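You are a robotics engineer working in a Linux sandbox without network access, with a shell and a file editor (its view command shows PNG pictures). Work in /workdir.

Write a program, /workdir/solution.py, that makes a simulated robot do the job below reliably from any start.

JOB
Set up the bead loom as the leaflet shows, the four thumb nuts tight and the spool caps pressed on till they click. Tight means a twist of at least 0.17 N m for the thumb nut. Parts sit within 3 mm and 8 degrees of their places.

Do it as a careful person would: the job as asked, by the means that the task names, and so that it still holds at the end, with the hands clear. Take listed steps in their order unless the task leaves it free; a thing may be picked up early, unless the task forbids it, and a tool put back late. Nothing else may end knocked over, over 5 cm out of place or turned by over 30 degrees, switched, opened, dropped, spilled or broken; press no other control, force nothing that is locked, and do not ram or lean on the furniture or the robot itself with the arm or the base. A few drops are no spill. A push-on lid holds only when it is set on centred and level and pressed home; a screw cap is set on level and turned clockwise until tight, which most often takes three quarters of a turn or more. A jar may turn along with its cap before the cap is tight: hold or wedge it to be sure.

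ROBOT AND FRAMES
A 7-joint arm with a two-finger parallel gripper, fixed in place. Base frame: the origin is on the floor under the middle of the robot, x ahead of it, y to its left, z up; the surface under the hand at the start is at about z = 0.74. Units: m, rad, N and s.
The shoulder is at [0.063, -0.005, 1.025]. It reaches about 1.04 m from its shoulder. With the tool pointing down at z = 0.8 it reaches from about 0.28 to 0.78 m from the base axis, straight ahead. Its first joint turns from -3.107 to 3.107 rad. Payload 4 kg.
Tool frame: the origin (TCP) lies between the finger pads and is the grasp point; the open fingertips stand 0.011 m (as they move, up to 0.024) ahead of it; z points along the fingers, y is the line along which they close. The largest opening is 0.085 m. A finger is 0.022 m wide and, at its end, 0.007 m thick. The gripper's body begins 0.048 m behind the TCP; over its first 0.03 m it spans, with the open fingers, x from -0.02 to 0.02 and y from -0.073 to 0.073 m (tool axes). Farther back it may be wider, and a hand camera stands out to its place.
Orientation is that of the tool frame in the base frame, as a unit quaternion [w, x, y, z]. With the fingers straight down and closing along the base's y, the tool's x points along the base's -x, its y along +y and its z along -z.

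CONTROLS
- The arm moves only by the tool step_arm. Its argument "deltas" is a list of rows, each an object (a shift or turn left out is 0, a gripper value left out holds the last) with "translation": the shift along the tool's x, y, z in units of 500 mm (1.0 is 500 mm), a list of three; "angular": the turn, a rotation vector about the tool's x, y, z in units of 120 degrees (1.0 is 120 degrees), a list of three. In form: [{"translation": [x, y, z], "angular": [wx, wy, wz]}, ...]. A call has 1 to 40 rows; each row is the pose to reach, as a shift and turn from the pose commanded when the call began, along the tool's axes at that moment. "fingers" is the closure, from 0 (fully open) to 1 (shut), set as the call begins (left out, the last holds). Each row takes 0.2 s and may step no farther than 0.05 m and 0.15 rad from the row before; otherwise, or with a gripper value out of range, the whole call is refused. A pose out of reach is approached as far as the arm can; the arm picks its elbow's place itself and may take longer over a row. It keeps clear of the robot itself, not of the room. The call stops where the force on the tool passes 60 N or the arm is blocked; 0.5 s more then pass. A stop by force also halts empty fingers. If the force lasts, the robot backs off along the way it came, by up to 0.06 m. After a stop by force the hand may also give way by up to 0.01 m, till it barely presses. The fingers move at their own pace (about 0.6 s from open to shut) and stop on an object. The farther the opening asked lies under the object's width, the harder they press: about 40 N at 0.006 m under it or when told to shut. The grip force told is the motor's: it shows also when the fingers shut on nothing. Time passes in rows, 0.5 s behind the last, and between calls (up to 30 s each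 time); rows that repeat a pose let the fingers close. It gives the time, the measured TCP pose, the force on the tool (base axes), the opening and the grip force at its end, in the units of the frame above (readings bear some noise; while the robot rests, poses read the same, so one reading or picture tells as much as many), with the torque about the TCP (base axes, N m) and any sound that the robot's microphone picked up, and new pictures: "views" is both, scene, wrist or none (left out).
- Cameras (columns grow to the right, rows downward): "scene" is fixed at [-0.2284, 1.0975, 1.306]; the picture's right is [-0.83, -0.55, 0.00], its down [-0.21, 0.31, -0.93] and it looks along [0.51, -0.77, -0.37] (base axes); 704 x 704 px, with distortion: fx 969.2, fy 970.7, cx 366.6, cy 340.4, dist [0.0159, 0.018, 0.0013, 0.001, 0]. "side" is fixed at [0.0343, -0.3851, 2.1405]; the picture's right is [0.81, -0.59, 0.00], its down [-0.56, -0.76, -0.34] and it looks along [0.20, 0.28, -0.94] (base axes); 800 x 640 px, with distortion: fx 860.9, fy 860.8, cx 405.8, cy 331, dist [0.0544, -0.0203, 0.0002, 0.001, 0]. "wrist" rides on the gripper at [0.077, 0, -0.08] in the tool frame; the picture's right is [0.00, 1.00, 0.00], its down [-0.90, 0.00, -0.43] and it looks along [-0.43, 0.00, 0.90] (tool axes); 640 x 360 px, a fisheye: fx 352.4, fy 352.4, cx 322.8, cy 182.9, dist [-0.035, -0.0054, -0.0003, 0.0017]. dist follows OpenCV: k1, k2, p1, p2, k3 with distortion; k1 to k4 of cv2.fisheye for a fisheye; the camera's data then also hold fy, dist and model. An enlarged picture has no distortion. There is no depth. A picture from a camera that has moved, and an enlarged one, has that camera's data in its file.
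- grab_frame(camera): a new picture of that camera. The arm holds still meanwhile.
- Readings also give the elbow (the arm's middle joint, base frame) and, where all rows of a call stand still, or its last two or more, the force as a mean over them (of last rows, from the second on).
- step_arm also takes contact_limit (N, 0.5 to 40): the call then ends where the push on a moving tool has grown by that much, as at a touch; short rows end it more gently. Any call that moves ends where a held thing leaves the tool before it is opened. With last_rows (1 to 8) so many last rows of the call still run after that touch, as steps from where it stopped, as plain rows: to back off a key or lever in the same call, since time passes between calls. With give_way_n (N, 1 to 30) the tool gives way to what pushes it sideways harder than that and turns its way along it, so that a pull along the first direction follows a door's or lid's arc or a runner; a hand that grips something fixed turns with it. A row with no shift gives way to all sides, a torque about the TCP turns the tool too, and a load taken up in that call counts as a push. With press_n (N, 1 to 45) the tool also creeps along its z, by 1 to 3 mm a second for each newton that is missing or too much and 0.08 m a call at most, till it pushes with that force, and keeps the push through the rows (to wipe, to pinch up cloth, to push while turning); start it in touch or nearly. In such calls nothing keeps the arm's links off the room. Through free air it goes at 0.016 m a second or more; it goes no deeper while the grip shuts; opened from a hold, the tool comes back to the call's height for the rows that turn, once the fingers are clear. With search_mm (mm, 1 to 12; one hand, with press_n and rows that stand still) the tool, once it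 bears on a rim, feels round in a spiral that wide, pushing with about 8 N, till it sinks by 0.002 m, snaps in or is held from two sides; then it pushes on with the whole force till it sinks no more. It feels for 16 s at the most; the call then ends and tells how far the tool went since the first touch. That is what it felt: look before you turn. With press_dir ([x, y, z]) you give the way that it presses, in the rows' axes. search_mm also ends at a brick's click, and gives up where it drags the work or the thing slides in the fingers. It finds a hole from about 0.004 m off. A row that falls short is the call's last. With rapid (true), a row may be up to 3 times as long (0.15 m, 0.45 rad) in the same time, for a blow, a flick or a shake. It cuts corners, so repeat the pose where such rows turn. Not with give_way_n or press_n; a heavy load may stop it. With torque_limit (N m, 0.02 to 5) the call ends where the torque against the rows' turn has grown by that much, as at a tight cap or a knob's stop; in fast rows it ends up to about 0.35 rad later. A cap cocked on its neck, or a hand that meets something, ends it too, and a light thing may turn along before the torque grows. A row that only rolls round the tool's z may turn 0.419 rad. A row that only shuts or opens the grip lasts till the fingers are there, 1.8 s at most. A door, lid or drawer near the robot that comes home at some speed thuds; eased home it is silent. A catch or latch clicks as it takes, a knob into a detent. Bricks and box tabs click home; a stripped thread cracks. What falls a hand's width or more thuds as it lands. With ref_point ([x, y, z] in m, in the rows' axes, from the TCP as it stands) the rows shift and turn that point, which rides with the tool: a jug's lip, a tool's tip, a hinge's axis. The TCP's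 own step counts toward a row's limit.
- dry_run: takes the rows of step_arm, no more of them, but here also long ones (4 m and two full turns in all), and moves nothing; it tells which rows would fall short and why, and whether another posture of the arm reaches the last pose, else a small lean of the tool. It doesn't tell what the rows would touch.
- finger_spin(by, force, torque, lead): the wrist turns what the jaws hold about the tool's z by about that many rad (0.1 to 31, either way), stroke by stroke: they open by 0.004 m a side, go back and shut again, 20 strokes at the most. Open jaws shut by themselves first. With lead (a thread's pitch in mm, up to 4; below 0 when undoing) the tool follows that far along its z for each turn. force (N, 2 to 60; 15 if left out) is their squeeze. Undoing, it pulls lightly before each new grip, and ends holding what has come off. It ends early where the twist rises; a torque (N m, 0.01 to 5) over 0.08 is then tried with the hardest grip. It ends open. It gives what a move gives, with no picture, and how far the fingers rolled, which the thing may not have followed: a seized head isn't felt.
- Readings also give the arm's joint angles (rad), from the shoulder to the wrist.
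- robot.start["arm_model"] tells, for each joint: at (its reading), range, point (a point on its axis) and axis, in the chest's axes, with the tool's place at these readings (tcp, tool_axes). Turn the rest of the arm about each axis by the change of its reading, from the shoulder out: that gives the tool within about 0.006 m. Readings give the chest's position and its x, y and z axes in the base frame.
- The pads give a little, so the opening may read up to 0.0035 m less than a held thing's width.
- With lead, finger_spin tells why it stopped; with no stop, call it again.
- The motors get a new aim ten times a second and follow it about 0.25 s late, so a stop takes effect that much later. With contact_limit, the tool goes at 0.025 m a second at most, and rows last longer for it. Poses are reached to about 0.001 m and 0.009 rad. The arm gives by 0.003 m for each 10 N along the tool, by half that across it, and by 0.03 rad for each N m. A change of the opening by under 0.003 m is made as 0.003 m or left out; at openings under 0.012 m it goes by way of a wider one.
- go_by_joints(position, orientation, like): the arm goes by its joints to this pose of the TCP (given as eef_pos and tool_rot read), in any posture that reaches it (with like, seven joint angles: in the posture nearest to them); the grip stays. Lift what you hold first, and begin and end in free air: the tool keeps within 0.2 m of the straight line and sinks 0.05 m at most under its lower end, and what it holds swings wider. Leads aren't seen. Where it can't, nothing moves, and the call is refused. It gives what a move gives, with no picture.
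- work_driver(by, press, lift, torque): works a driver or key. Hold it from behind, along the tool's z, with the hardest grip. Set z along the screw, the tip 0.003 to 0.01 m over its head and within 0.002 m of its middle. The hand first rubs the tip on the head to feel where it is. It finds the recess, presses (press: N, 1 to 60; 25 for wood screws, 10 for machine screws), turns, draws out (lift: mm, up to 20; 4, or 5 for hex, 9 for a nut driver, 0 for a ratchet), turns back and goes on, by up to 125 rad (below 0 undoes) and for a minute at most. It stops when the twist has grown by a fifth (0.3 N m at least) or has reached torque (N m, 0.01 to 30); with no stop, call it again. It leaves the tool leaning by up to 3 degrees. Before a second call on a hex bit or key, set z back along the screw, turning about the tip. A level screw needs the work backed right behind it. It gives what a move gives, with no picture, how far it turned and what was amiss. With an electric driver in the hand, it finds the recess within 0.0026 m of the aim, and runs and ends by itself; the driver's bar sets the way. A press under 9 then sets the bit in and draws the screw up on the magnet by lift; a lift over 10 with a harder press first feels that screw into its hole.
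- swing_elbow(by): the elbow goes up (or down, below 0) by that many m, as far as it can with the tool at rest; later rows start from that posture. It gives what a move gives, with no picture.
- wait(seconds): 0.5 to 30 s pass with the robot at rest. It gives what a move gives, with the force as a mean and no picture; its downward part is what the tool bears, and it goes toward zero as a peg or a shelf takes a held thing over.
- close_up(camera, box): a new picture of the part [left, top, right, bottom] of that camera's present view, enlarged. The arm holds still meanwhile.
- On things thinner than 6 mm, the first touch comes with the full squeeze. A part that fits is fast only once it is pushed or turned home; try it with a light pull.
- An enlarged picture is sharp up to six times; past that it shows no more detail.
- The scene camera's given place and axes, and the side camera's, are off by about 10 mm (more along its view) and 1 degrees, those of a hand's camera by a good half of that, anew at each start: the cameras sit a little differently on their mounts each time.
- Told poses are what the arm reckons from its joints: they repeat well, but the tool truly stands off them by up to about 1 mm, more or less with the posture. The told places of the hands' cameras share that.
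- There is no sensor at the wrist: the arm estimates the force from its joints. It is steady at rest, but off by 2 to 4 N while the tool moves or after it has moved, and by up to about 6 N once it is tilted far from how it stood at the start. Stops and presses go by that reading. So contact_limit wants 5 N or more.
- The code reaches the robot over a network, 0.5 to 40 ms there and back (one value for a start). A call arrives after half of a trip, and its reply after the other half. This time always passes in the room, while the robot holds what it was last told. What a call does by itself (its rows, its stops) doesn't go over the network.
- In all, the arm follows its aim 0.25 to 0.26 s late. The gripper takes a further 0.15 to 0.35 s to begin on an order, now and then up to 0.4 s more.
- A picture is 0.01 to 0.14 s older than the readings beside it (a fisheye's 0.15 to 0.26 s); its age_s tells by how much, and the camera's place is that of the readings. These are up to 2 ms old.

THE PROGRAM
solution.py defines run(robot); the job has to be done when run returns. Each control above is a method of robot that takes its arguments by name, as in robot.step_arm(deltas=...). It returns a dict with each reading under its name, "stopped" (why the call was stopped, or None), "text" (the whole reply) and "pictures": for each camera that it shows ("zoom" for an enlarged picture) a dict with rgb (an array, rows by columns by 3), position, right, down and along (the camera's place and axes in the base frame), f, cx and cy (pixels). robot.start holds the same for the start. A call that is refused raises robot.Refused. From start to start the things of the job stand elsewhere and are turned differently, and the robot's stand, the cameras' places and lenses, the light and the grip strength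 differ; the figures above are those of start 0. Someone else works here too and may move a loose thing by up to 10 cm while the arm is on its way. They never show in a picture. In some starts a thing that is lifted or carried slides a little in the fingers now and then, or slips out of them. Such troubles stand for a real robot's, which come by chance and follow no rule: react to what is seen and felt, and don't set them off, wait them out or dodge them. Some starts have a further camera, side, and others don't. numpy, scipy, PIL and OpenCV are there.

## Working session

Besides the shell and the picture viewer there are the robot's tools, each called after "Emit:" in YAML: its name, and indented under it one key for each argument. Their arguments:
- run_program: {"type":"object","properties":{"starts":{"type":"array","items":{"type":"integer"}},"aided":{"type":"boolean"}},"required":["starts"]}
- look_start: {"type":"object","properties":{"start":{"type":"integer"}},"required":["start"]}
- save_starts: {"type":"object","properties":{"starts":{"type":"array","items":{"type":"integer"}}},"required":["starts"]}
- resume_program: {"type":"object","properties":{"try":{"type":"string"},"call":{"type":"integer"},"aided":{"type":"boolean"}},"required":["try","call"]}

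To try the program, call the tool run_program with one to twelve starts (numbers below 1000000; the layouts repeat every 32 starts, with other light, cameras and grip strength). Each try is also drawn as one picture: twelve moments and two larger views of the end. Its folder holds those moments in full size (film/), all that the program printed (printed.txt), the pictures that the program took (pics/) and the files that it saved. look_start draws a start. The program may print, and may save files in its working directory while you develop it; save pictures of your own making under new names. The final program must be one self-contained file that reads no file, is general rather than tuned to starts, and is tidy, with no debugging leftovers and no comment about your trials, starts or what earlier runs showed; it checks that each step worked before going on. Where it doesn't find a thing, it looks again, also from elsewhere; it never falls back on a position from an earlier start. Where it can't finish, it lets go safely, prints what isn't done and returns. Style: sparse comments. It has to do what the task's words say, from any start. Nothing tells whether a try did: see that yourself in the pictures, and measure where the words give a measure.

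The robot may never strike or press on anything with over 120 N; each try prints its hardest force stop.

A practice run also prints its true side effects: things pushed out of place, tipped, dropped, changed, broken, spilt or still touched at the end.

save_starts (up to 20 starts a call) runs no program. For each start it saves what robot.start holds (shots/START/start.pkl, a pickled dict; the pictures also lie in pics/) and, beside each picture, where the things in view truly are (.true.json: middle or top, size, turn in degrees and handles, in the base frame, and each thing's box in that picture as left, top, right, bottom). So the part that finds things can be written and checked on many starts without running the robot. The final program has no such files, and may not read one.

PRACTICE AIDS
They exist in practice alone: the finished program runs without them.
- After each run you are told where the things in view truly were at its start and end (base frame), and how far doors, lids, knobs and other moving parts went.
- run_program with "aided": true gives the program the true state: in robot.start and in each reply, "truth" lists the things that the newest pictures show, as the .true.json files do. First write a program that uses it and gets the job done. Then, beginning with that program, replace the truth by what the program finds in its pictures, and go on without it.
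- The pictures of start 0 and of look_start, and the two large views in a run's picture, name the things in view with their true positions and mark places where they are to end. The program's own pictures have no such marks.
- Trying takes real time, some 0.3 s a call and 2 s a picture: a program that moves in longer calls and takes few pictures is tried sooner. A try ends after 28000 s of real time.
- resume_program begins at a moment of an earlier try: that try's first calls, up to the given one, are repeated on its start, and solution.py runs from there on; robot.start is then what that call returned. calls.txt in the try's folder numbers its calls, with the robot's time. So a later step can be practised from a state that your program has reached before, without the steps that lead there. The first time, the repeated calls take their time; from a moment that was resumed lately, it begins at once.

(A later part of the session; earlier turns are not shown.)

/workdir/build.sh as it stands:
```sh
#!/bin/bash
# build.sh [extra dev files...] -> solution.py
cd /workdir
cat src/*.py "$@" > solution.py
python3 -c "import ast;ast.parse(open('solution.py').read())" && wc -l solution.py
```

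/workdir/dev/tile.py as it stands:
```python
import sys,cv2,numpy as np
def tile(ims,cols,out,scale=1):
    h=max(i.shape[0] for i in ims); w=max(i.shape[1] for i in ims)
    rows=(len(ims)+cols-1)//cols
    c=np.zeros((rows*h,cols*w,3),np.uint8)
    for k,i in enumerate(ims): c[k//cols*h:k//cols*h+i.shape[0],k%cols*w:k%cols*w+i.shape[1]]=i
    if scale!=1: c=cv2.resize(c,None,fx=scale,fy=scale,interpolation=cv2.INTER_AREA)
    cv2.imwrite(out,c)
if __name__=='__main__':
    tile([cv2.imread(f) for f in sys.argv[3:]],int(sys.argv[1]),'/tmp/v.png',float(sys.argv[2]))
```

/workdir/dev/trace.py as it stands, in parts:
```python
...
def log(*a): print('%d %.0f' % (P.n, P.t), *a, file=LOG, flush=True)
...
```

```bash
cd /workdir; cat src/55_plan.py
```

```text
# ---------------------------------------------------------------- choosing grasps, places and ways

def frames(places, rots):
    poses = np.tile(np.eye(4), (len(places), 1, 1))
    poses[:, :3, :3], poses[:, :3, 3] = rots, places
    return poses


def turns(axis, angles):
    return Rotation.from_rotvec(np.asarray(angles)[:, None] * axis).as_matrix()


def spins(angles, axis=EZ):
    return frames(np.zeros((len(angles), 3)), turns(axis, angles))


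def seat_at(x, y, z, rot=None):
    return frame(np.array([x, y, z]) * MM, rot)


class Grip:
    """Two opposite sides of a part: the axis between them, their distance, and where (mm) the pads can bear."""

    def __init__(self, axis, width, x=(0, 0), y=(0, 0), z=(0, 0)):
        self.axis, self.width = axis, width * MM
        flat = sum(low < high for low, high in (x, y, z)) > 1
        self.points = np.array(list(itertools.product(*(spread(*ends, 3 if flat else 1) for ends in (x, y, z))))) * MM


class Handling:
    """How a kind is held and fitted. The first grip is the one for fitting, with the fingertips at tip (mm) in
    the part's frame; travel is the way from the mouth to the seat. rests tells, for the sides that it can rest
    on, how many moves it then still needs; it falls onto such a side from a lean of up to settles degrees."""

    def __init__(self, seats, travel, grips, tip, rests, settles, alike, approach=-EZ, alongs=(0,), leans=(0,)):
        self.seats, self.travel, self.grips, self.rests = seats, travel * MM, grips, rests
        self.width, self.settles, self.alike = grips[0].width, settles * DEG, alike
        self.variants = list(itertools.product(alongs, (0, 2), leans))
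        rot = np.array([np.cross(EY, approach), EY, approach]).T
        self.grasp = frame(np.array(tip) * MM - finger_tip(self.width) * approach, rot)


ROUND = spins(np.arange(0, 360, 5) * DEG)
EITHER_END = np.vstack([ROUND, ROUND @ frame(rot=turn(EX * np.pi))])
ENDS_APART = [(-EZ, 0), (EX, 1), (-EX, 1), (EY, 1), (-EY, 1), (EZ, 2)]
CHEEK_TOP = SLOT_FLOOR + 60


def spool_handling(pin):
    return Handling([seat_at(*pin, BED_TOP + 16)], PIN_TOP - BED_TOP,
                    [Grip(EY, 26.5, z=(-15, 15)), Grip(EZ, 32, (-9, 9), (-9, 9))], (0, 0, -2),
                    ENDS_APART[:5] + [(EZ, 0)], 14, EITHER_END)


def tin_handling(well):
    return Handling([seat_at(*well, WELL_FLOOR + 11)], BED_TOP - WELL_FLOOR,
                    [Grip(EY, 38.2, z=(-10, 10)), Grip(EZ, 22, (-12, 12), (-12, 12))], (0, 0, -3), ENDS_APART, 20, ROUND)


# In the leaflet's order.
HANDLING = {
    CHEEK: Handling([seat_at(x + 10 * np.sign(x), y, CHEEK_TOP - 30, turn(EZ * np.pi * (x < 0))) for x, y in RODS],
                    ROD_TOP - SLOT_FLOOR,
                    [Grip(EY, 16, x=(-24, 24), z=(-28, 28)), Grip(EX, 52, y=(-7.5, 7.5), z=(-28, 28)),
                     Grip(EZ, 60, (-24, 6), (-7.5, 7.5))], (-4, 0, 8), ENDS_APART, 0, spins([0.0]),
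                    alongs=(0, -12, 10), leans=(0, -6, 6, -12, 12)),
    ROLLER: Handling([seat_at(x, 0, CHEEK_TOP - 12, turn(EY * -90 * DEG) @ turn(EX * 90 * DEG)) for x in (-137, 137)], 16,
                     [Grip(EY, 22, z=(-20, 20))], (-6, 0, 0), [(side, 0) for side in (EX, -EX, EY, -EY)], 0, EITHER_END, -EX,
                     alongs=(0, -10, 10)),
    BRIDGE: Handling([seat_at(x, 0, CHEEK_TOP + 6, turn(EZ * 90 * DEG)) for x in (-115, 115)], ROD_TOP - CHEEK_TOP,
                     [Grip(EY, 18, x=(-42, 42), z=(-6, 6)), Grip(EZ, 16, (-24, 24), (-3, 3))], (0, 0, -3),
                     ENDS_APART[:1] + ENDS_APART[3:], 5, spins([0, np.pi]), alongs=(0, -10, 10)),
    NUT: Handling([seat_at(*rod, CHEEK_TOP + 20) for rod in RODS], ROD_TOP - CHEEK_TOP - 12,
                  [Grip(EY, 25.8, z=(-1, 7)), Grip(EZ, 16, (-6, 6), (-6, 6))], (0, 0, -1.5), ENDS_APART, 18, ROUND),
    BLACK_SPOOL: spool_handling(PINS[0]),
    WHITE_SPOOL: spool_handling(PINS[1]),
    CAP: Handling([seat_at(*pin, BED_TOP + 39) for pin in PINS], PIN_TOP - BED_TOP - 32,
                  [Grip(EY, 16, z=(-7, 4)), Grip(EZ, 14, (-4.5, 4.5), (-4.5, 4.5))], (0, 0, -3.5), ENDS_APART, 20, ROUND),
    TEAL_TIN: tin_handling(WELLS[0]),
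    RED_TIN: tin_handling(WELLS[1])}

CLEARANCES = np.array([12, 8, 5]) * MM
RELEASE = 8 * MM


class Grasp:
    """pose is the part's pose, and hold the tool's pose in that frame. down is the tool's pose for setting it down."""

    def __init__(self, pose, hold, width, opening, worth, down=None):
        self.pose, self.hold, self.width, self.opening, self.worth, self.down = pose, hold, width, opening, worth, down


def way_out(tools):
    """Upward, but square to the line along which the fingers close."""
    closing = tools[..., :3, 1]
    return unit(EZ - closing * closing[..., 2:])


def raised(tools, ways):
    return frames(tools[:, :3, 3] + ways, tools[:, :3, :3])


def lean_of(tools):
    return np.arccos(np.clip(-tools[..., 2, 2], -1, 1))


class Planner:
    def __init__(self, kinematics, scene, random, without=None):
        self.kinematics, self.scene, self.random = kinematics, scene, random
        self.space = Space(scene, without)

    def ease(self, tools, rise):
        """How well (0 to 1) the arm reaches the poses and the air above them; below 0 where it doesn't."""
        room = np.minimum(*(self.kinematics.postures(poses)[1] for poses in (tools, raised(tools, rise * EZ))))
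        return np.minimum(room - 0.03, 0.3) / 0.3

    def access(self, tools, width):
        """The worth of closing the fingers at each pose (-inf where there's no room), and the opening to come with."""
        worth, openings = np.full(len(tools), -np.inf), np.zeros(len(tools))
        ease = self.ease(tools, 0.07)
        free = np.flatnonzero(ease > 0)
        free = free[self.space.room(tools[free], hand_points(width)) > 0]
        for clearance in CLEARANCES:
            points = hand_points(width + clearance)
            room = np.min([self.space.room(raised(tools[free], rise * way_out(tools[free])), points) for rise in (0, 0.015, 0.04)], 0)
            value = np.where(room > 0, np.minimum(room, 4 * MM) / (3 * MM) + clearance / (5 * MM) + ease[free], -np.inf)
            openings[free[value > worth[free]]] = width + clearance
            worth[free] = np.maximum(worth[free], value)
        return worth - (lean_of(tools) / (50 * DEG)) ** 2, openings

    def seating(self, kind, seats, hold):
        """The best of the seats for a part that is held so: worth, seat, and the part's pose in the bed's frame."""
        handling, best = HANDLING[kind], (-np.inf, None, None)
        for seat in seats:
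            poses = seat @ handling.alike
            tools = self.scene.bed @ poses @ hold
            leans = lean_of(tools)
            poses, tools = (array[leans < min(leans.min() + 2 * DEG, 30 * DEG)] for array in (poses, tools))
            if len(tools):
                room = self.space.room(tools, hand_points(handling.width + RELEASE))
                ease = self.ease(tools, handling.travel + 0.02)
                joints = self.kinematics.postures(tools)[0]
                worth = np.minimum(room, 10 * MM) / (5 * MM) + ease - 0.15 * np.abs(joints[:, 6])
                worth[(room < -MM) | (ease < 0)] = -np.inf
                if worth.max() > best[0]:
                    best = worth.max(), seat, poses[worth.argmax()]
        return best

    def fitting_grasp(self, thing, seats):
        """A grasp with which the part can go straight to one of the seats, or None."""
        handling, best = HANDLING[thing.kind], None
        poses = thing.pose @ handling.alike
        for side, (along, back, lean) in itertools.product((0, np.pi), handling.variants):
            hold = handling.grasp @ frame(np.array([along, 0, -back]) * MM, turn(EY * lean * DEG) @ turn(EZ * side))
            tools = poses @ hold
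            worth, openings = self.access(tools, handling.width)
            worth += self.seating(thing.kind, seats, hold)[0] - 0.05 * abs(along) - 0.4 * back - 0.08 * abs(lean)
            worth -= 0.15 * np.abs(self.kinematics.postures(tools)[0][:, 6]) + 3 * np.abs(tools[:, 2, 1])
            worth[lean_of(tools) > 45 * DEG] = -np.inf
            k = np.argmax(worth + 0.05 * self.random.random(len(worth)))
            if worth[k] > (best.worth if best else -np.inf):
                best = Grasp(poses[k], hold, handling.width, openings[k], worth[k])
        return best

    def holds(self, thing, grip, count):
        """Random ways to take the part by that grip: the part's poses, the tool's in them, and how well they hold."""
        random, axis = self.random, thing.pose[:3, 2]
        yaws = random.uniform(0, 2 * np.pi, count) * thing.kind.turned
        if thing.kind.turned and abs(axis[2]) < 0.99:
            yaws[::2] = np.arctan2(thing.pose[2, 1], thing.pose[2, 0])
        poses = thing.pose @ spins(yaws)
        closing, down = grip.axis * random.choice([-1, 1], (count, 1)), -poses[:, 2, :3]
        down = unit(down - closing * dot(down, closing)[:, None])
        lean = random.uniform(-62, 62, (count, 1)) * DEG
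        z = down * np.cos(lean) + np.cross(closing, down) * np.sin(lean)
        x = np.cross(closing, z)
        tips = random.choice(grip.points, count) + (x * random.uniform(-9, 9, (count, 1)) + z * random.uniform(0, 14, (count, 1))) * MM
        depth = dot(tips, z)[:, None] - z @ grip.points.T
        inside = np.minimum(11 * MM - np.abs(x @ grip.points.T - dot(tips, x)[:, None]), np.minimum(depth, 37 * MM - depth))
        bearing = np.clip(inside / (4 * MM), 0, 1).sum(1)
        sunk, aside = (dot(tips, axis)[:, None] - axis @ thing.shape.rims.T for axis in (z, x))
        in_palm = (sunk > np.where(np.abs(aside) < 25 * MM, 38 * MM, 95 * MM)).any(1)
        keep = (bearing > 2.5) & (np.abs(dot(closing, poses[:, 2, :3])) < 0.6) & ~in_palm
        holds = frames(tips - finger_tip(grip.width) * z, np.stack([x, closing, z], -1))
        worth = 2.5 * np.minimum(bearing, 8) / 8 - norm(tips - 8 * MM * z) / 0.04 - 3 * np.abs(dot(closing, poses[:, 2, :3]))
        return poses[keep], holds[keep], worth[keep]

    def landings(self, thing, holds, width):
        """For each hold, the best way to set the part down: worth, pitch, the TCP's height and the moves left."""
        handling, hand = HANDLING[thing.kind], hand_points(width)
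        best = np.tile([-np.inf, 0, 0, 0], (len(holds), 1))
        for (side, moves), share in itertools.product(handling.rests, (0, 0.5, 1)):
            down = side @ holds[:, :3, :3]
            upright = np.arctan2(-down[:, 0], down[:, 2])
            pitch = upright - np.sign(upright) * np.minimum(np.abs(upright), share * handling.settles)
            fits = np.flatnonzero((np.abs(down[:, 1]) < 0.01) & (pitch > -46 * DEG) & (pitch < 60 * DEG))
            pitch = pitch[fits]
            down = np.stack([-np.sin(pitch), 0 * pitch, np.cos(pitch)], -1)
            inward = (holds[fits, :3, :3] @ down[..., None])[..., 0]
            part = (inward @ thing.shape.rims.T).max(1) - dot(inward, holds[fits, :3, 3])
            drop = np.maximum((down @ hand[:, :3].T + hand[:, 3]).max(1) + 0.3 * MM - part, 0)
            worth = -12 * moves - drop / (1.5 * MM) - 1.5 * share ** 2 - (pitch / (50 * DEG)) ** 2
            better = (worth > best[fits, 0]) & (drop < (1 * MM if thing.kind is CHEEK else 5 * MM))
            best[fits[better]] = np.stack([worth, pitch, part + drop, moves + 0 * pitch], -1)[better]
        return best

    def spot(self, thing, hold, width, pitch, height, moves):
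        """The tool's pose for setting the part down in a free place, or None."""
        random, count, scene = self.random, 6000, self.scene
        radius, azimuth = random.uniform(0.36, 0.7, count), random.uniform(-75, 75, count) * DEG
        places = np.stack([radius * np.cos(azimuth), radius * np.sin(azimuth), 0 * radius], -1)
        floors = scene.floor[cells_of(places[:, None] + (thing.shape.radius + 12 * MM) * ROUND[::6, :3, 0])]
        places[:, 2] = TABLE + floors.max(1)
        free = self.space.gap(places + 1.5 * MM * EZ) - thing.shape.radius
        keep = (np.ptp(floors, axis=1) == 0) & (free > 10 * MM) & (places[:, 0] > scene.front + 0.07) & (np.abs(places[:, 1]) < 0.6)
        places, free = np.repeat(places[keep][:600], 4, 0), np.repeat(free[keep][:600], 4)
        rots = turns(EZ, random.uniform(0, 2 * np.pi, len(places))) @ pointing(0, pitch)
        tools = frames(places - (rots @ inv(hold)[:3, 3]) * [1, 1, 0] + (height + 0.2 * MM) * EZ, rots)
        room, ease = self.space.room(tools, hand_points(width + RELEASE)), self.ease(tools, 0.07)
        worth = np.minimum(free, 0.05) / 0.015 + np.minimum(room, 0.02) / 0.01 + 2 * ease - norm(places - thing.place) / 0.25
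        worth += np.minimum(places[:, 0] - scene.front, 0.15) / 0.08
        top = (rots @ hold[2, :3]) * [1, 1, 0] * (moves == 1)
        after = frames(places + 0.04 * EZ, turns(EZ, np.arctan2(-top[:, 1], -top[:, 0])) @ pointing(0, 45 * DEG * (moves == 1)))
        worth += 2 * self.ease(after, 0.07) + np.minimum(self.space.room(after, hand_points(width + RELEASE)), 0.01) / 0.005
        worth[(room < 2 * MM) | (ease < 0)] = -np.inf
        return tools[worth.argmax()] if np.isfinite(worth).any() else None

    def moving_grasp(self, thing):
        """A grasp with which the part can be set down elsewhere, as near to upright as it can get, or None."""
        options = []
        for grip in HANDLING[thing.kind].grips:
            poses, holds, worth = self.holds(thing, grip, 12000)
            landings = self.landings(thing, holds, grip.width)
            access, openings = self.access(poses @ holds, grip.width)
            worth += access + landings[:, 0]
            options += [(Grasp(poses[k], holds[k], grip.width, openings[k], worth[k]), landings[k, 1:])
                        for k in np.argsort(-worth)[:6] if np.isfinite(worth[k])]
        for grasp, landing in sorted(options, key=lambda option: -option[0].worth):
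            grasp.down = self.spot(thing, grasp.hold, grasp.width, *landing)
            if grasp.down is not None:
                return grasp
        return None

    def vantages(self, arm, target, earlier, points):
        """Tool poses, the best first, from which the camera sees the target from a new side."""
        random, count = self.random, 5000
        azimuth = np.arctan2(target[1], target[0])
        leans = random.normal(size=(count, 3)) * [6, 4, 0] - EY * random.uniform(0, 45, (count, 1)) * (random.random((count, 1)) < 0.5)
        rots = turn(EZ * azimuth) @ turns(leans * DEG, np.ones(count)) @ turns(EZ, random.uniform(-np.pi, np.pi, count)) @ pointing(0)
        local = unit(np.stack([random.uniform(-0.55, 0.55, count), random.uniform(-0.3, 0, count), np.ones(count)], -1))
        sights, distance = (rots @ arm.eye[:3, :3] @ local[..., None])[..., 0], random.uniform(0.17, 0.36, count)
        eyes = target - sights * distance[:, None]
        tools = frames(eyes - rots @ arm.eye[:3, 3], rots)
        joints, ease = self.kinematics.postures(tools)[0], self.ease(tools, 0.01)
        rows = np.maximum(norm(tools[:, :3, 3] - arm.tool[:3, 3]) / ROW_SHIFT, np.abs(joints - arm.joints)[:, 4:].max(1) / ROW_TURN)
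        cost = 0.2 * rows + distance / 0.025 - ease + 3 * np.abs(np.arccos(-sights[:, 2]) - 30 * DEG)
        keep = (ease > 0.1) & (sights[:, 2] < -0.6)
        for view in earlier:
            keep &= sights @ unit(target - view.pose[:3, 3]) < np.cos(38 * DEG)
        order = np.flatnonzero(keep)[np.argsort(cost[keep])]
        for k in order[self.space.room(tools[order], points, 0.02) > 0.015]:
            yield tools[k], eyes[k]

    def route(self, arm, goal, points):
        """Rows that bring the tool to the goal clear of everything, or None."""
        kinematics = self.kinematics
        first, last = arm.ends(goal)
        margins = [min(0.012, self.space.room(pose[None], points)[0] - 2 * MM) for pose in (arm.aim, goal)]
        for lift, radius in [(None, None)] + sorted(itertools.product((0, 0.03, 0.06, 0.1, 0.15, 0.22, 0.3), (1.0, 0.75, 0.65, 0.55)),
                                                    key=lambda way: way[0] + 0.1 * (1 - way[1])):
            stops = [first, last]
            if lift is not None:
                stops[1:1] = [np.r_[min(end[0], radius), end[1], max(first[2], last[2]) + lift, end[3:]] for end in stops]
            legs = [(a, b) for a, b in zip(stops, stops[1:]) if norm(a - b) > 1e-6] or [(first, last)]
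            fine = np.array([pose for a, b in legs for pose in kinematics.rows_between(a, b, 0.4)])
            off = np.array([norm((fine[:, :3, 3] - end[:3, 3]) * [1, 1, 0]) + norm(fine[:, :3, 0] - end[:3, 0]) * 0.1 for end in (arm.aim, goal)])
            needed = np.minimum(np.min(np.array(margins)[:, None] + 0.3 * off, 0), 0.012)
            if (self.space.room(fine, points, np.minimum(0.5 * off.min(0), 0.02)) >= needed).all():
                rows = [pose for a, b in legs for pose in kinematics.rows_between(a, b)]
                if kinematics.trace(arm.joints, rows) is not None:
                    return rows
        return None
```

```bash
cd /workdir; cat src/60_job.py dev/trace.py; cat dev/t_plan.py dev/lib.py dev/all.sh
```

```text
# ---------------------------------------------------------------- the job

SURVEY_HEIGHT = 1.10
SQUEEZE = 7 * MM
BALL = np.array(list(itertools.product((-1, 1), repeat=3))) * 0.75


class Trouble(Exception):
    """Something isn't as expected, so the table has to be looked over again."""


class Job:
    def __init__(self, robot):
        self.arm = Arm(robot)
        self.random = np.random.default_rng(0)
        self.scene = self.held = None
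        self.planners = {}

    # ------------------------------------------------------------ moving

    def planner(self, without=None):
        scene = self.scene
        key = b''.join(pose.round(3).tobytes() for _, pose in scene.solids(without=without))
        if key not in self.planners:
            self.planners = dict(list(self.planners.items())[-3:])
            self.planners[key] = Planner(self.arm.kinematics, scene, self.random, without)
        return self.planners[key]

    def outline(self, opening=None):
        """Points of the hand and of what it holds."""
        points = [hand_points(width) for width in (self.arm.opening, opening) if width is not None]
        if self.held:
            rims = apply(self.held.pose, self.held.shape.rims)
            points.append(np.c_[rims, np.full(len(rims), MM)])
        return np.vstack(points)

    def try_going(self, goal, opening=None):
        arm = self.arm
        if abs(arm.joints[2]) > 0.6:
            arm.call('swing_elbow', by=0.3)
        rows = self.planner().route(arm, goal, self.outline(opening))
        if rows is None:
            return False
        if not arm.follow(rows, 2, **({} if opening is None else dict(fingers=closure(opening)))):
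            raise Trouble('a move fell short')
        return True

    def go(self, goal, opening=None):
        if not self.try_going(goal, opening):
            raise Trouble('no free way')

    def feel_down(self, goal, limit=6):
        """Goes gently toward the goal. Tells how far above it the tool ends."""
        self.arm.line(goal, 0.005, contact_limit=limit)
        return self.arm.tool[2, 3] - goal[2, 3]

    def let_go(self, width):
        arm = self.arm
        arm.set_opening(min(width + RELEASE, FULL_OPENING))
        self.held = None
        arm.line(shifted(arm.aim, 0.05 * way_out(arm.aim)), 0.015)

    # ------------------------------------------------------------ looking

    def sweep(self, shift):
        arm, views = self.arm, []
        for yaw, azimuths in ((90, np.linspace(62, -40, 6)), (-90, np.linspace(-62, 40, 6))):
            for azimuth in azimuths:
                goal = arm.kinematics.pose_at([0.52 + shift, azimuth * DEG, SURVEY_HEIGHT, 0, 0, yaw * DEG])
                if not views and self.scene:
                    self.go(goal, FULL_OPENING)
                elif not views:
                    arm.line(shifted(arm.aim, (SURVEY_HEIGHT - arm.aim[2, 3]) * EZ), fingers=0.0)
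                arm.follow(arm.kinematics.rows_between(*arm.ends(goal)), 2)
                views += [arm.close_up(box) for box in ([70, 0, 330, 260], [316, 0, 576, 260])]
        return views

    def circle_bed(self):
        arm, views = self.arm, []
        middle = self.scene.bed[:3, 3] + 0.03 * EZ
        for yaw, slant in ((-2.7, 35), (-1.5, 5), (-1.5, 38), (0.0, 0), (1.5, 38), (2.7, 5)):
            for distance in (0.36, 0.42):
                goal = arm.viewpoint(middle, distance, np.arctan2(middle[1], middle[0]) + yaw, slant * DEG)
                clear = self.planner().space.room(goal[None], self.outline(), 0.04)[0] > 0.04
                if clear and arm.kinematics.postures(goal)[1] > 0.03 and self.try_going(goal):
                    views += [arm.close_up(box) for box in ([90, 0, 340, 250], [306, 0, 556, 250])]
                    break
        return views

    def survey(self, shift=0.0):
        """Looks the whole table over."""
        wide = self.sweep(shift)
        scene = Scene(wide)
        scene.fitted = self.scene.fitted if self.scene else []
        scene.find_table(wide)
        scene.bed = scene.find_bed(wide)
        if scene.bed is None:
            raise Trouble('the bed is not in sight')
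        scene.find_leaflet(wide)
        self.scene, self.planners = scene, {}
        views = wide + self.circle_bed()
        if scene.settle_bed(scene.bed, views) < 0.45:
            raise Trouble('the bed is not clear to see')
        scene.find_table(wide)
        scene.find_leaflet(wide)
        scene.find_mats(wide)
        scene.find_clutter(wide)
        scene.find_parts(views)
        scene.find_clutter(wide)
        self.planners = {}

    def views_around(self, place, radius, others, count=2):
        """Close pictures of a place from different sides."""
        views = []
        for _ in range(count):
            vantages = self.planner().vantages(self.arm, place, views, self.outline())
            for tool, eye in itertools.islice(vantages, 60):
                marks = place + 0.5 * radius * BALL * [1, 1, 0.3]
                hidden = np.any([shape.hides(apply(inv(pose), eye), apply(inv(pose), marks), 0) for shape, pose in others], 0)
                if hidden.mean() < 0.2 and self.try_going(tool):
                    views.append(self.arm.look(place + (radius + 22 * MM) * BALL))
                    break
        return views

    def inspect(self, thing):
        """Finds a loose thing anew from close by."""
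        scene = self.scene
        others = scene.solids(thing.place, thing)
        views = self.views_around(thing.place, thing.shape.radius, others)
        scene.read(views, [other for other in scene.things if other is not thing])
        found = scene.recognise(thing.kind, thing.place, views, others)
        if not (found and plausible(found)):
            found = max(scene.candidates(thing.kind, views, thing), key=lambda other: other.merit, default=None)
        if found is None:
            raise Trouble(f'the {thing.kind.name} is not where it was')
        thing.pose, thing.support = found.pose, found.support

    def see_held(self):
        """Finds how the part lies between the fingers."""
        held, shape = self.held, self.held.shape
        view = self.arm.look(apply(self.arm.tool @ held.pose, shape.rims * (1 + 6 * MM / shape.radius)))
        tool = view.tool
        firm = looseness(np.array([2, 0.3, 0.8]) * MM, [0.008, 0.04, 0.008], tool[:3, :3])
        pose = fit(shape, tool @ held.pose, [view], [1.5, 1, 0.7, 0.5, 0.35, 0.3], firm)
        held.pose, held.support = inv(tool) @ pose, edge_support(shape, pose, [view])[0]

    def track_bed(self, views):
        scene = self.scene
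        others = scene.solids()[:-1]
        bed = fit(BED_SHAPE, scene.bed, views, [3, 2, 1.5, 1, 0.6, 0.4, 0.3], looseness([4 * MM, 4 * MM, MM], [0.002, 0.002, 0.03]), others)
        if edge_support(BED_SHAPE, bed, views, others)[0] < 0.45:
            raise Trouble('the bed is not where it was')
        scene.bed = bed

    # ------------------------------------------------------------ handling

    def pick(self, thing, grasp):
        arm, shape = self.arm, thing.shape
        way = way_out(grasp.pose @ grasp.hold)
        self.go(shifted(grasp.pose @ grasp.hold, 0.05 * way), grasp.opening)
        view = arm.look(thing.place + (shape.radius + 12 * MM) * BALL)
        others = self.scene.solids(thing.place, thing)
        pose = fit(shape, grasp.pose, [view], [2, 1.5, 1, 0.7, 0.5], looseness([1.5 * MM, 1.5 * MM, 0.6 * MM], 0.01), others)
        if edge_support(shape, pose, [view], others)[0] < 0.6 * thing.support:
            return False
        goal = pose @ grasp.hold
        arm.line(shifted(goal, 0.04 * way))
        if self.feel_down(goal) < 2.5 * MM:
            arm.set_opening(grasp.width - SQUEEZE)
            if -4 * MM < arm.opening - grasp.width < 2 * MM:
                self.scene.loose.remove(thing)
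                self.held = Thing(thing.kind, inv(arm.tool) @ pose)
                self.held.pose[1, 3] = inv(grasp.hold)[1, 3]
                self.held.pose[:3, :3] = grasp.hold[:3, :3].T
                arm.line(shifted(arm.aim, 0.05 * way), 0.02)
                return True
            arm.set_opening(grasp.opening)
        arm.line(shifted(arm.aim, 0.05 * way), 0.015)
        return False

    def set_down(self, grasp):
        held = self.held
        self.go(shifted(grasp.down, 0.03 * EZ))
        self.feel_down(grasp.down)
        self.arm.rest()
        self.scene.loose.append(Thing(held.kind, self.arm.tool @ held.pose))
        self.let_go(grasp.width)

    def line_up(self, seats):
        """Brings the held part over the best of the seats. Gives its pose there, in the bed's frame."""
        arm, held, handling = self.arm, self.held, HANDLING[self.held.kind]
        _, _, target = self.planner().seating(held.kind, seats, inv(held.pose))
        if target is None:
            raise Trouble('no seat is in reach')
        mouth = shifted(self.scene.bed @ target @ inv(held.pose), handling.travel * EZ)
        for rise in np.arange(0.015, 0.12, 0.01):
            stops = np.array([shifted(mouth, rise * EZ + side * mouth[:3, 1]) for side in (0.025, 0, -0.025)])
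            if (self.planner().space.room(stops, self.outline(), 0.008) > 0.006).all():
                break
        sides = sorted(stops[::2], key=lambda stop: norm(stop[:3, 3] - arm.tool[:3, 3]))
        around = self.scene.bed[:3, 3] * EZ + mouth[:3, 3] * [1, 1, 0] + [0.1, 0.1, 0.06] * BALL + 0.06 * EZ
        self.go(sides[0])
        views = [arm.look(around, [(held.shape, held.pose)])]
        arm.line(sides[1], settle=2)
        views.append(arm.look(around, [(held.shape, held.pose)]))
        self.track_bed(views)
        self.see_held()
        mouth = shifted(self.scene.bed @ target @ inv(held.pose), handling.travel * EZ)
        arm.line(shifted(mouth, rise * EZ))
        self.feel_down(shifted(mouth, 4 * MM * EZ))
        arm.place_exactly(shifted(mouth, 4 * MM * EZ))
        return target

    def slide_home(self, target):
        """Lowers the held part into its seat. True if it got there."""
        arm = self.arm
        depth = arm.tool[2, 3] - (self.scene.bed @ target @ inv(self.held.pose))[2, 3]
        left = self.feel_down(shifted(arm.aim, -(depth + 1.5 * MM) * EZ)) - 1.5 * MM
        return left < 1.5 * MM

    def fit_held(self, seats):
        held = self.held
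        for _ in range(3):
            target = self.line_up(seats)
            above = shifted(self.arm.aim, 0.01 * EZ)
            if self.slide_home(target):
                self.scene.fitted.append((held.kind, target))
                self.let_go(HANDLING[held.kind].width)
                return
            self.arm.line(above, 0.015)
        raise Trouble(f'the {held.kind.name} does not go in')

    def open_seats(self, kind):
        taken = [pose[:3, 3] for other, pose in self.scene.fitted if other is kind]
        return [seat for seat in HANDLING[kind].seats if all(norm(seat[:3, 3] - place) > 0.02 for place in taken)]

    def best_grasp(self, things, seats):
        for plan in (lambda thing: self.planner(thing).fitting_grasp(thing, seats), lambda thing: self.planner(thing).moving_grasp(thing)):
            options = [(thing, grasp) for thing in things for grasp in [plan(thing)] if grasp]
            if options:
                return max(options, key=lambda option: option[1].worth)
        return None, None

    def advance(self, kind):
        """Brings one part of that kind a step nearer to its seat."""
        seats = self.open_seats(kind)
        things = [thing for thing in self.scene.loose if thing.kind is kind]
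        if not things:
            raise Trouble(f'no {kind.name} is in sight')
        thing = self.best_grasp(things, seats)[0] or things[0]
        self.inspect(thing)
        grasp = self.best_grasp([thing], seats)[1]
        if grasp is None:
            raise Trouble(f'the {kind.name} cannot be grasped')
        if self.pick(thing, grasp):
            if grasp.down is None:
                self.fit_held(seats)
            else:
                self.set_down(grasp)

    def work(self):
        self.survey()
        for kind in HANDLING:
            while self.open_seats(kind):
                self.advance(kind)


def run(robot):
    Job(robot).work()


# ---- dev tracing (not in the final file)
import pickle, time, os, sys, traceback
LOG = open('log.txt', 'w')
class Proxy:
    def __init__(s, robot): s._r = robot; s.n = 0; s.start = robot.start; s.Refused = robot.Refused; s.t = 0; s.truth = None
    def __getattr__(s, name):
        f = getattr(s._r, name)
        def call(**k):
            s.n += 1; r = f(**k); s.t = r.get('t', s.t); s.truth = r.get('truth', s.truth)
            if name not in ('close_up', 'dry_run'):
                extra = [l for l in r['text'].split('\n') if not l.startswith(('t:', 'eef_pos', 'tool_rot', 'contact_force', 'wrist_torque', 'opening', 'finger_force', 'joint', 'elbow', 'chest', 'mean', 'truth'))]
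                if extra and any(extra): log('   !', name, ' | '.join(extra)[:260], 'F', r.get('contact_force'), 'w', r.get('opening'))
            return r
        return call
P = None
def f3(v): return '(' + ' '.join('%.1f' % x for x in np.ravel(v)) + ')'
def log(*a): print('%d %.0f' % (P.n, P.t), *a, file=LOG, flush=True)
def delta(a, b, axes=np.eye(3)):
    t = twist_between(a, b); return f3(axes.T @ t[:3] * 1e3) + f3(axes.T @ t[3:] / DEG)
def overlay(name, shape, pose, views, others=()):
    ims = []
    for v in views[:3]:
        im = v.rgb[..., ::-1].copy(); m = match_edges(v, shape, pose, .5 * MM, others)
        if m is not None:
            for p, c, o in zip(m['pixels'], m['clear'], m['offsets']):
                cv2.circle(im, tuple(p.round().astype(int).tolist()), 1, (0, 255, 0) if c > .5 and abs(o) < max(.35 * MM, m['pixel']) else (0, 0, 255), -1)
        ims.append(cv2.resize(im, (480, 480), interpolation=cv2.INTER_AREA))
    if ims: cv2.imwrite('o%04d_%s.jpg' % (P.n, name), np.hstack(ims))
LAST = []
def wrap_method(cls, name, after, before=lambda *a, **k: None):
    if not hasattr(cls, name): return
    f = getattr(cls, name)
    def g(*a, **k):
        b = before(*a, **k)
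        try: r = f(*a, **k)
        except Exception as e:
            if not getattr(e, 'logged', 0): log('XX', name, repr(e)); e.logged = 1
            raise
        after(b, r, *a, **k); return r
    setattr(cls, name, g)
def tilt(p): return round(np.arccos(np.clip(p[2, 2], -1, 1)) / DEG)
def keep_view(b, r, *a, **k): LAST.append(r); del LAST[:-4]
wrap_method(Arm, 'close_up', keep_view)
def a_inspect(b, r, job, thing):
    log('inspect', thing.kind.name, f3(thing.place * 1e3), 'tilt', tilt(thing.pose), 'moved', f3((thing.place - b[:3, 3]) * 1e3), 'sup %.2f' % thing.support)
    overlay('inspect', thing.shape, thing.pose, LAST[-2:])
wrap_method(Job, 'inspect', a_inspect, lambda job, thing: thing.pose.copy())
def a_pick(b, r, job, thing, g):
    log('pick', r, 'lean %.0f' % (lean_of(g.pose @ g.hold) / DEG), 'down' if g.down is not None else 'fit', 'w %.1f/%.1f' % (job.arm.opening * 1e3, g.width * 1e3), 'F', job.arm.reading['finger_force'], 'q3 %.2f' % job.arm.joints[2])
    if not r: overlay('pick', thing.shape, g.pose, LAST[-1:])
wrap_method(Job, 'pick', a_pick)
def a_held(b, r, job):
    log('held', delta(b, job.held.pose), 'sup %.2f' % job.held.support); overlay('held', job.held.shape, LAST[-1].tool @ job.held.pose, LAST[-1:])
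wrap_method(Job, 'see_held', a_held, lambda job: job.held.pose.copy())
def a_bed(b, r, job, views):
    o = job.scene.solids()[:-1]
    log('bed', delta(b, job.scene.bed), 'sup %.2f' % edge_support(BED_SHAPE, job.scene.bed, views, o)[0]); overlay('bed', BED_SHAPE, job.scene.bed, views, o)
wrap_method(Job, 'track_bed', a_bed, lambda job, views: job.scene.bed.copy())
def a_slide(b, r, job, target, *a):
    log('slide', r, 'off', delta(job.scene.bed @ target @ inv(job.held.pose), job.arm.tool, job.arm.tool[:3, :3]), 'F', f3(job.arm.force - b))
wrap_method(Job, 'slide_home', a_slide, lambda job, *a: job.arm.force)
def a_survey(b, r, job, *a):
    log('survey n', len(job.scene.loose), 'fix', delta(np.eye(4), job.arm.fix), 'bed', f3(job.scene.bed[:3, 3] * 1e3)); checkpoint(job)
wrap_method(Job, 'survey', a_survey)
def checkpoint(job):
    s = job.scene; a = job.arm
    d = dict(scene={k: v for k, v in s.__dict__.items() if k not in ('evidence', 'loose', 'fitted', 'mats')}, loose=[(t.kind.name, t.pose) for t in s.loose],
             fitted=[(k.name, p) for k, p in s.fitted], arm={k: v for k, v in a.__dict__.items() if k not in ('robot', 'reading', 'kinematics')}, kin=a.kinematics.__dict__,
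             held=job.held and (job.held.kind.name, job.held.pose))
    import zlib
    open('state%04d.pkl' % P.n, 'wb').write(zlib.compress(pickle.dumps(d), 1))
wrap_method(Job, 'advance', lambda b, r, job, kind: (log('-- done', kind.name, len(job.scene.fitted)), checkpoint(job)))
def restore(robot, path):
    import zlib
    d = pickle.loads(zlib.decompress(open(path, 'rb').read())); K = {k.name: k for k in KINDS}
    kin = Kinematics.__new__(Kinematics); kin.__dict__ = d['kin']
    arm = Arm.__new__(Arm); arm.__dict__ = dict(d['arm'], robot=robot, reading=robot.start, kinematics=kin)
    old = Arm.__init__, Arm.__new__
    Arm.__init__ = lambda self, robot: self.__dict__.update(arm.__dict__); job = Job(robot); Arm.__init__ = old[0]
    s = Scene.__new__(Scene); s.__dict__ = dict(d['scene'], evidence=evidence_table(), mats=[], loose=[Thing(K[n], p) for n, p in d['loose']], fitted=[(K[n], p) for n, p in d['fitted']])
    job.scene = s; job.held = d['held'] and Thing(K[d['held'][0]], d['held'][1])
    return job
real_run = run
def run(robot):
    global P
    P = Proxy(robot); t0 = time.process_time()
    try: experiment(P)
    except Exception: log(traceback.format_exc()); print(traceback.format_exc()[-400:])
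    log('cpu %.0f' % (time.process_time() - t0))
def experiment(robot): real_run(robot)
exec(open('/workdir/dev/lib.py').read())
import time
def tilt(p): return round(np.arccos(np.clip(p[2,2],-1,1))/DEG)
def rested(thing,pose):
    h=HANDLING[thing.kind]; d=-pose[2,:3]; side=max((s for s,_ in h.rests),key=lambda s:s@d)
    R=swing(pose[:3,:3]@side,-EZ)@pose[:3,:3]; p=pose[:3,3].copy(); p[2]=TABLE+S.floor[cells_of(p)]-(thing.shape.rims@R.T)[:,2].min()
    return frame(p,R)
for k in map(int,sys.argv[1:]):
    rig,views,st,S=load_scene(k); del views; K=Kinematics(start(k)); rnd=np.random.default_rng(0); out=[]; t0=time.time()
    for kind,h in HANDLING.items():
        seats=list(h.seats); moves=0
        while seats:
            things=[t for t in S.loose if t.kind is kind]
            if not things: out.append('NONE '+kind.name); break
            pl={id(t):Planner(K,S,rnd,t) for t in things}
            gs=[(pl[id(t)].fitting_grasp(t,seats),t) for t in things]; gs=[g for g in gs if g[0]]
            if gs:
                g,t=max(gs,key=lambda g:g[0].worth); _,seat,pose=pl[id(t)].seating(kind,seats,g.hold)
                if g.opening-g.width<.01: out.append('tight%s%.0f'%(kind.name.split()[-1],(g.opening-g.width)*1e3))
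                seats=[s for s in seats if s is not seat]; S.loose.remove(t); S.fitted.append((kind,pose)); continue
            gs=[(pl[id(t)].moving_grasp(t),t) for t in things]; gs=[g for g in gs if g[0]]; moves+=1
            if not gs or moves>6:
                out.append('STUCK %s %s seats %s'%(kind.name,[(t.place.round(3).tolist(),tilt(t.pose)) for t in things],[(S.bed@s)[:2,3].round(2).tolist() for s in seats])); [S.loose.remove(t) for t in things]; break
            g,t=max(gs,key=lambda g:g[0].worth); new=g.down@inv(g.hold); r=rested(t,new)
            out.append('%s %d>%d(%d) l%d/%d d%.1f c%.0f'%(kind.name.split()[-1],tilt(t.pose),tilt(r),tilt(new),lean_of(g.pose@g.hold)/DEG,lean_of(g.down)/DEG,(apply(new,t.shape.rims)[:,2].min()-TABLE-S.floor[cells_of(new[:3,3])])*1e3,(g.opening-g.width)*1e3))
            t.pose=r
    print(k,round(time.time()-t0),'; '.join(out),flush=True)
import sys,glob,pickle,os
sys.path.insert(0,'/workdir/dev')
exec(compile(''.join(open(f).read() for f in sorted(glob.glob('/workdir/src/*.py'))),'src','exec'))
from tile import tile
def start(k): return pickle.load(open(f'/workdir/shots/{k}/start.pkl','rb'))
def draw(view,shape,pose,im=None,col=(0,255,0),others=(),reach=.5):
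    im=view.rgb[...,::-1].copy() if im is None else im
    m=match_edges(view,shape,pose,reach*MM,others)
    if m is None: return im
    for p,n,c,o in zip(m['pixels'],m['normals'],m['clear'],m['offsets']):
        t=n[::-1]*[1,-1]*1.5
        good=c>.5 and abs(o)<max(.35*MM,m['pixel'])
        cv2.line(im,tuple(((p-t)*16).astype(int).tolist()),tuple(((p+t)*16).astype(int).tolist()),col if good else (0,0,255),1,cv2.LINE_AA,4)
    return im
class Rig:
    def __init__(s): s.fix=np.eye(4); s.mount=np.eye(4)
    @property
    def eye(s): return s.mount@s.fix
def survey(k):
    f=sorted(glob.glob(f'/workdir/runs/*_start{k}/survey.pkl'))[-1]
    d=pickle.load(open(f,'rb')); rig=Rig(); views=[]
    for s in d['shots']:
        v=View(dict(s['pic'],rgb=cv2.imdecode(s['png'],1)),rig); v.tag=s['tag']; v.truth=s['truth']; v.hand=hand_shape(s['opening']); v.told_tool=s['tool']; views.append(v)
    m=np.mean([inv(v.told_tool)@v.told for v in views],0); u,_,w=np.linalg.svd(m[:3,:3]); rig.mount=frame(m[:3,3],u@w)
    return rig,views,d['start']
def ortho(views,z=.745,res=.001,x0=.15,x1=1.05,y0=-.7,y1=.7):
    X,Y=np.meshgrid(np.arange(x1,x0,-res),np.arange(y1,y0,-res),indexing='ij'); P=np.stack([X,Y,0*X+z],-1)
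    best=np.full(X.shape,9.); out=np.zeros(X.shape+(3,),np.uint8)
    for v in views:
        px=v.project(P); ok=v.inside(px,2)
        ok[ok]=~v.hidden(P[ok],[])
        d=norm(P[...,:2]-v.pose[:2,3]); ok&=d<best; best[ok]=d[ok]; out[ok]=sample(v.rgb,px[ok])
    return out
def calibrated(k):
    rig,views,st=survey(k); rig.fix,P=pickle.load(open('/workdir/dev/cal.pkl','rb'))[k]
    return rig,views,st,P
def kind_of(n): return next(k for k in KINDS if all(w in n.split() for w in k.name.split()))
def load_scene(k):
    rig,views,st=survey(k); d=pickle.load(open(f'/workdir/dev/scene{k}.pkl','rb')); rig.fix=d['fix']
    S=Scene(views[:2]); S.__dict__.update(d['scene']); S.mats=[(mat_shape(w),p) for w,p in d['mats']]
    S.loose=[Thing(kind_of(n),p) for n,p in d['loose']]
    return rig,views,st,S
def crops(views,place,things,r=.045,size=250,others=()):
    out=[]
    for v in views:
        c=v.project(place); h=r*v.f/apply(inv(v.pose),place)[2]; s=size/(2*h)
        im=cv2.warpAffine(v.rgb[...,::-1],np.array([[s,0,size/2-s*c[0]],[0,s,size/2-s*c[1]]]),(size,size),flags=cv2.INTER_CUBIC)
        for t in things:
            m=match_edges(v,t.shape,t.pose,.5*MM,others)
            if m is None: continue
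            for p,cl,o in zip((m['pixels']-c)*s+size/2,m['clear'],m['offsets']):
                cv2.circle(im,tuple(p.round().astype(int).tolist()),0,(0,255,0) if cl>.5 and abs(o)<max(.35*MM,m['pixel']) else (0,0,255),-1)
        out.append(im)
    while len(out)<6: out.append(np.zeros((size,size,3),np.uint8))
    return np.hstack(out[:6])
#!/bin/bash
export OMP_NUM_THREADS=1 OPENBLAS_NUM_THREADS=1
cd /workdir; A=(); B=(); i=0; for k in "$@"; do if ((i%2)); then B+=($k); else A+=($k); fi; i=$((i+1)); done
(python3 dev/$SCRIPT "${A[@]}" > /tmp/a.txt 2>&1 & python3 dev/$SCRIPT "${B[@]}" > /tmp/b.txt 2>&1; wait); cat /tmp/a.txt /tmp/b.txt | sed 's/np.float64//g; s/array//g' | cut -c1-700
```

View /tmp/s.png

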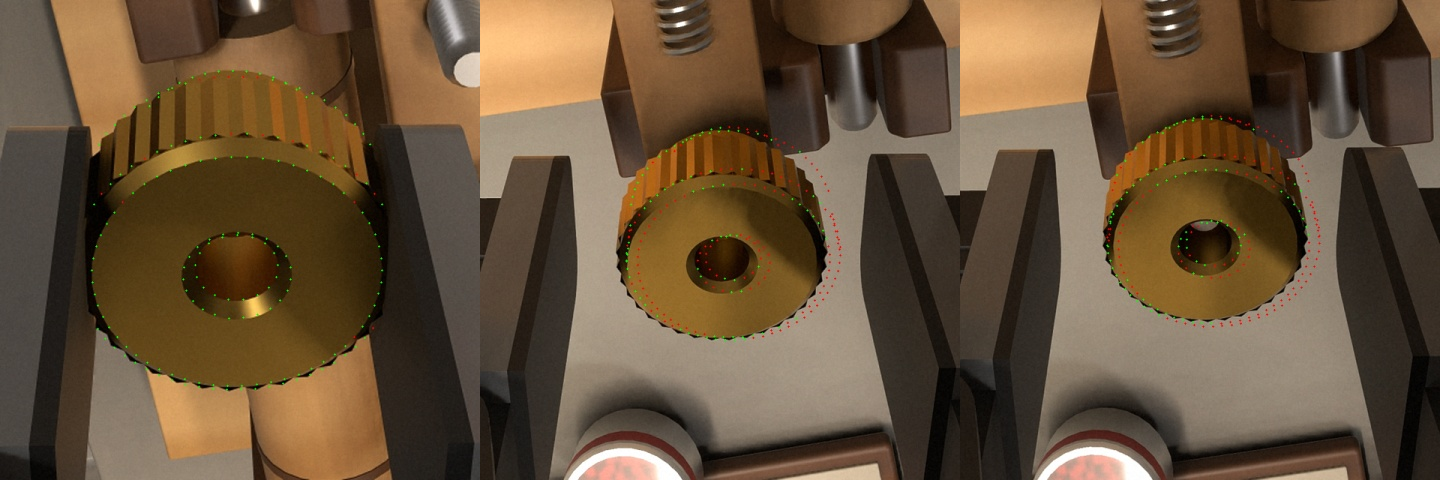

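```bash
cd /workdir; ls runs; cat runs/013_start28/log.txt | cut -c1-330; tail -45 runs/013_start28/calls.txt | cut -c1-200; ls /tmp/*.py
```

```text
003_start4
004_start4
005_start4
006_start4
007_start0
007_start1
008_start10
008_start11
008_start12
008_start13
008_start2
008_start3
008_start4
008_start5
008_start6
008_start7
008_start8
008_start9
009_start14
009_start15
009_start16
009_start17
009_start18
009_start19
009_start20
009_start21
009_start22
010_start23
010_start24
010_start25
010_start26
010_start27
010_start28
010_start29
010_start30
010_start31
011_start24
012_start28
013_start28
4 376 inspect thumb nut (454.9 -312.4 756.0) tilt 0 moved (-1.4 0.1 -0.3) sup 0.85
10 385 pick True lean 0 fit w 24.8/25.8 F 18.5 q3 0.15
11 386 shut 0.0248 23.2
15 391 bed (-0.5 0.7 0.9)(-0.0 0.0 0.1) sup 0.85
16 391 held (-0.5 -0.1 0.1)(-0.1 0.4 0.0) sup 0.86
20 395 above 114.3 (1.8 -0.1 21.2)
21 397    ! step_arm stopped in row 3: the force on the tool changed by as much as was asked; the commanded pose now lies on the row's line, as far along as the tool got F [0.2, 0.9, 2.5] w 0.0248
22 398 touch 103.9 [0.3 0.9 2.5]
23 422    ! finger_spin fingers rolled: 6.283 | strokes: 3 F [-0.2, 1.8, 1.9] w 0.038
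23 422 spin 103.1 t: 422.3 | eef_pos: [0.3222, 0.0906, 0.8644] | tool_rot: [-0.004, -0.629, 0.777, -0.005] | contact_force: [-0.2, 1.8, 1.9] | mean force: [-0.02, 1.76, 1.94] | wrist_torque: [-0.31, 0.04, -0.09] | opening: 0.038 | finger_force: 0.0 | joint angles: [1.258, 0.417, 1.199, 2.327, -0.572, 0.74, -1.426] | elbow: [0.12
25 423 nut at (-0.1 0.0 104.5) sup 0.45
26 457    ! finger_spin fingers rolled: 6.283 | strokes: 4 F [-0.2, 0.1, -0.6] w 0.0376
26 457 spin 102.8 t: 456.8 | eef_pos: [0.3219, 0.0901, 0.8641] | tool_rot: [-0.005, -0.633, 0.774, -0.006] | contact_force: [-0.2, 0.1, -0.6] | mean force: [-0.15, 0.04, -0.66] | wrist_torque: [-0.01, 0.1, -0.1] | opening: 0.0376 | finger_force: 0.0 | joint angles: [1.264, 0.426, 1.21, 2.327, -0.579, 0.747, -1.407] | elbow: [0.1
28 458 nut at (-0.1 -0.0 103.2) sup 0.41
29 491    ! finger_spin fingers rolled: 6.283 | strokes: 4 F [0.9, 0.3, 0.9] w 0.0376
29 491 spin 101.6 t: 491.0 | eef_pos: [0.3218, 0.0908, 0.8629] | tool_rot: [-0.004, -0.635, 0.772, -0.007] | contact_force: [0.9, 0.3, 0.9] | mean force: [0.78, 0.15, 0.66] | wrist_torque: [-0.08, 0.21, -0.06] | opening: 0.0376 | finger_force: 0.1 | joint angles: [1.267, 0.428, 1.208, 2.328, -0.583, 0.742, -1.403] | elbow: [0.12
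31 492 nut at (-0.2 0.0 103.3) sup 0.51
32 525    ! finger_spin fingers rolled: 6.283 | strokes: 4 F [-0.1, 1.1, -1.4] w 0.0376
32 525 spin 100.3 t: 525.2 | eef_pos: [0.3217, 0.0916, 0.8616] | tool_rot: [-0.005, -0.639, 0.769, -0.011] | contact_force: [-0.1, 1.1, -1.4] | mean force: [-0.27, 1.02, -1.5] | wrist_torque: [-0.19, 0.07, -0.1] | opening: 0.0376 | finger_force: 0.0 | joint angles: [1.265, 0.422, 1.19, 2.334, -0.574, 0.724, -1.414] | elbow: [0.1
34 526 nut at (-0.2 0.0 102.9) sup 0.53
35 559    ! finger_spin fingers rolled: 6.283 | strokes: 4 F [0.2, 0.8, 1.1] w 0.0376
35 559 spin 99.9 t: 559.1 | eef_pos: [0.3224, 0.0923, 0.8612] | tool_rot: [-0.007, -0.638, 0.77, -0.01] | contact_force: [0.2, 0.8, 1.1] | mean force: [-0.33, 0.36, 1.07] | wrist_torque: [-0.21, 0.02, -0.07] | opening: 0.0376 | finger_force: 0.1 | joint angles: [1.26, 0.428, 1.183, 2.327, -0.572, 0.73, -1.422] | elbow: [0.1241, 
37 560 nut at (-0.2 0.0 102.8) sup 0.48
37 560 cpu 4
270 359.4 s step_arm
271 360.6 s step_arm
272 361.7 s step_arm
273 362.8 s step_arm
274 363.9 s step_arm
275 365.7 s step_arm
276 367.2 s step_arm
277 368.6 s step_arm
278 373.8 s step_arm
279 373.8 s close_up
280 375.8 s step_arm
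281 375.9 s close_up
282 378.6 s step_arm
283 378.6 s close_up
284 379.4 s step_arm
285 381.7 s step_arm
286 383.4 s step_arm
287 384.6 s step_arm
288 385.7 s step_arm
289 389.6 s step_arm
290 389.7 s close_up
291 391.0 s step_arm
292 391.1 s close_up
293 391.2 s close_up
294 392.0 s step_arm
295 393.1 s step_arm
296 394.3 s step_arm
297 395.4 s step_arm
298 396.9 s step_arm
299 398.0 s step_arm
300 422.3 s finger_spin
301 423.4 s step_arm
302 423.4 s close_up
303 456.8 s finger_spin
304 457.9 s step_arm
305 457.9 s close_up
306 491.0 s finger_spin
307 492.1 s step_arm
308 492.1 s close_up
309 525.2 s finger_spin
310 526.3 s step_arm
311 526.3 s close_up
312 559.1 s finger_spin
313 560.2 s step_arm
314 560.2 s close_up
/tmp/c1.py
/tmp/c2.py
/tmp/col.py
/tmp/col2.py
/tmp/col3.py
/tmp/d.py
/tmp/l.py
/tmp/mont.py
/tmp/t.py
/tmp/x.py
```

```bash
cd /workdir; cat /tmp/x.py; cat > /tmp/x.py <<'EOF'
def experiment(robot):
    for i in range(3):
        r = robot.finger_spin(by=6.28, lead=1.0, torque=0.25)
        log('spin', r['text'].replace('\n', ' | '), [k for k in r])
        if r['stopped']: break
    r = robot.finger_spin(by=1.0, lead=1.0, torque=0.25)
    log('spin', r['text'].replace('\n', ' | '))
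EOF
./build.sh dev/trace.py /tmp/x.py
```

```text
def nut_height(job, rod):
    arm = job.arm; p = job.scene.bed @ seat_at(*rod, 0)
    v = arm.look(apply(p, EZ * .105) + .025 * BALL); best = None
    for z in np.arange(97, 112, 1.5):
        q = fit(NUT.shape, p @ frame(EZ * z * MM), [v], [1, .7, .5, .35], looseness([.3 * MM, .3 * MM, 2 * MM], .01)); s = edge_support(NUT.shape, q, [v])[0]
        if best is None or s > best[0]: best = s, q
    overlay('nut', NUT.shape, best[1], [v]); return 'nut at ' + f3((inv(p) @ best[1])[:3, 3] * 1e3) + ' sup %.2f' % best[0]
def experiment(robot):
    job = restore(robot, '/workdir/runs/012_start28/state0277.pkl'); arm = job.arm
    seats = job.open_seats(NUT); thing, g = job.best_grasp([t for t in job.scene.loose if t.kind is NUT], seats)
    job.inspect(thing); g = job.best_grasp([thing], seats)[1]; job.pick(thing, g)
    arm.set_opening(0); log('shut', arm.opening, arm.reading['finger_force'])
    target = job.line_up(seats); rod = target[:2, 3] / MM
    zz = lambda: '%.1f' % ((inv(job.scene.bed) @ arm.tool @ held)[2, 3] * 1e3)
    held = job.held.pose; log('above', zz(), f3(held[:3, 3] * 1e3))
    job.feel_down(shifted(arm.aim, -0.010 * EZ)); arm.rest(); log('touch', zz(), arm.force); checkpoint(job)
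    for k in range(5):
        r = arm.call('finger_spin', by=6.28, lead=1.0, torque=0.22); log('spin', zz(), r['text'].replace('\n', ' | ')[-520:]); log(nut_height(job, rod))
1893 solution.py
```

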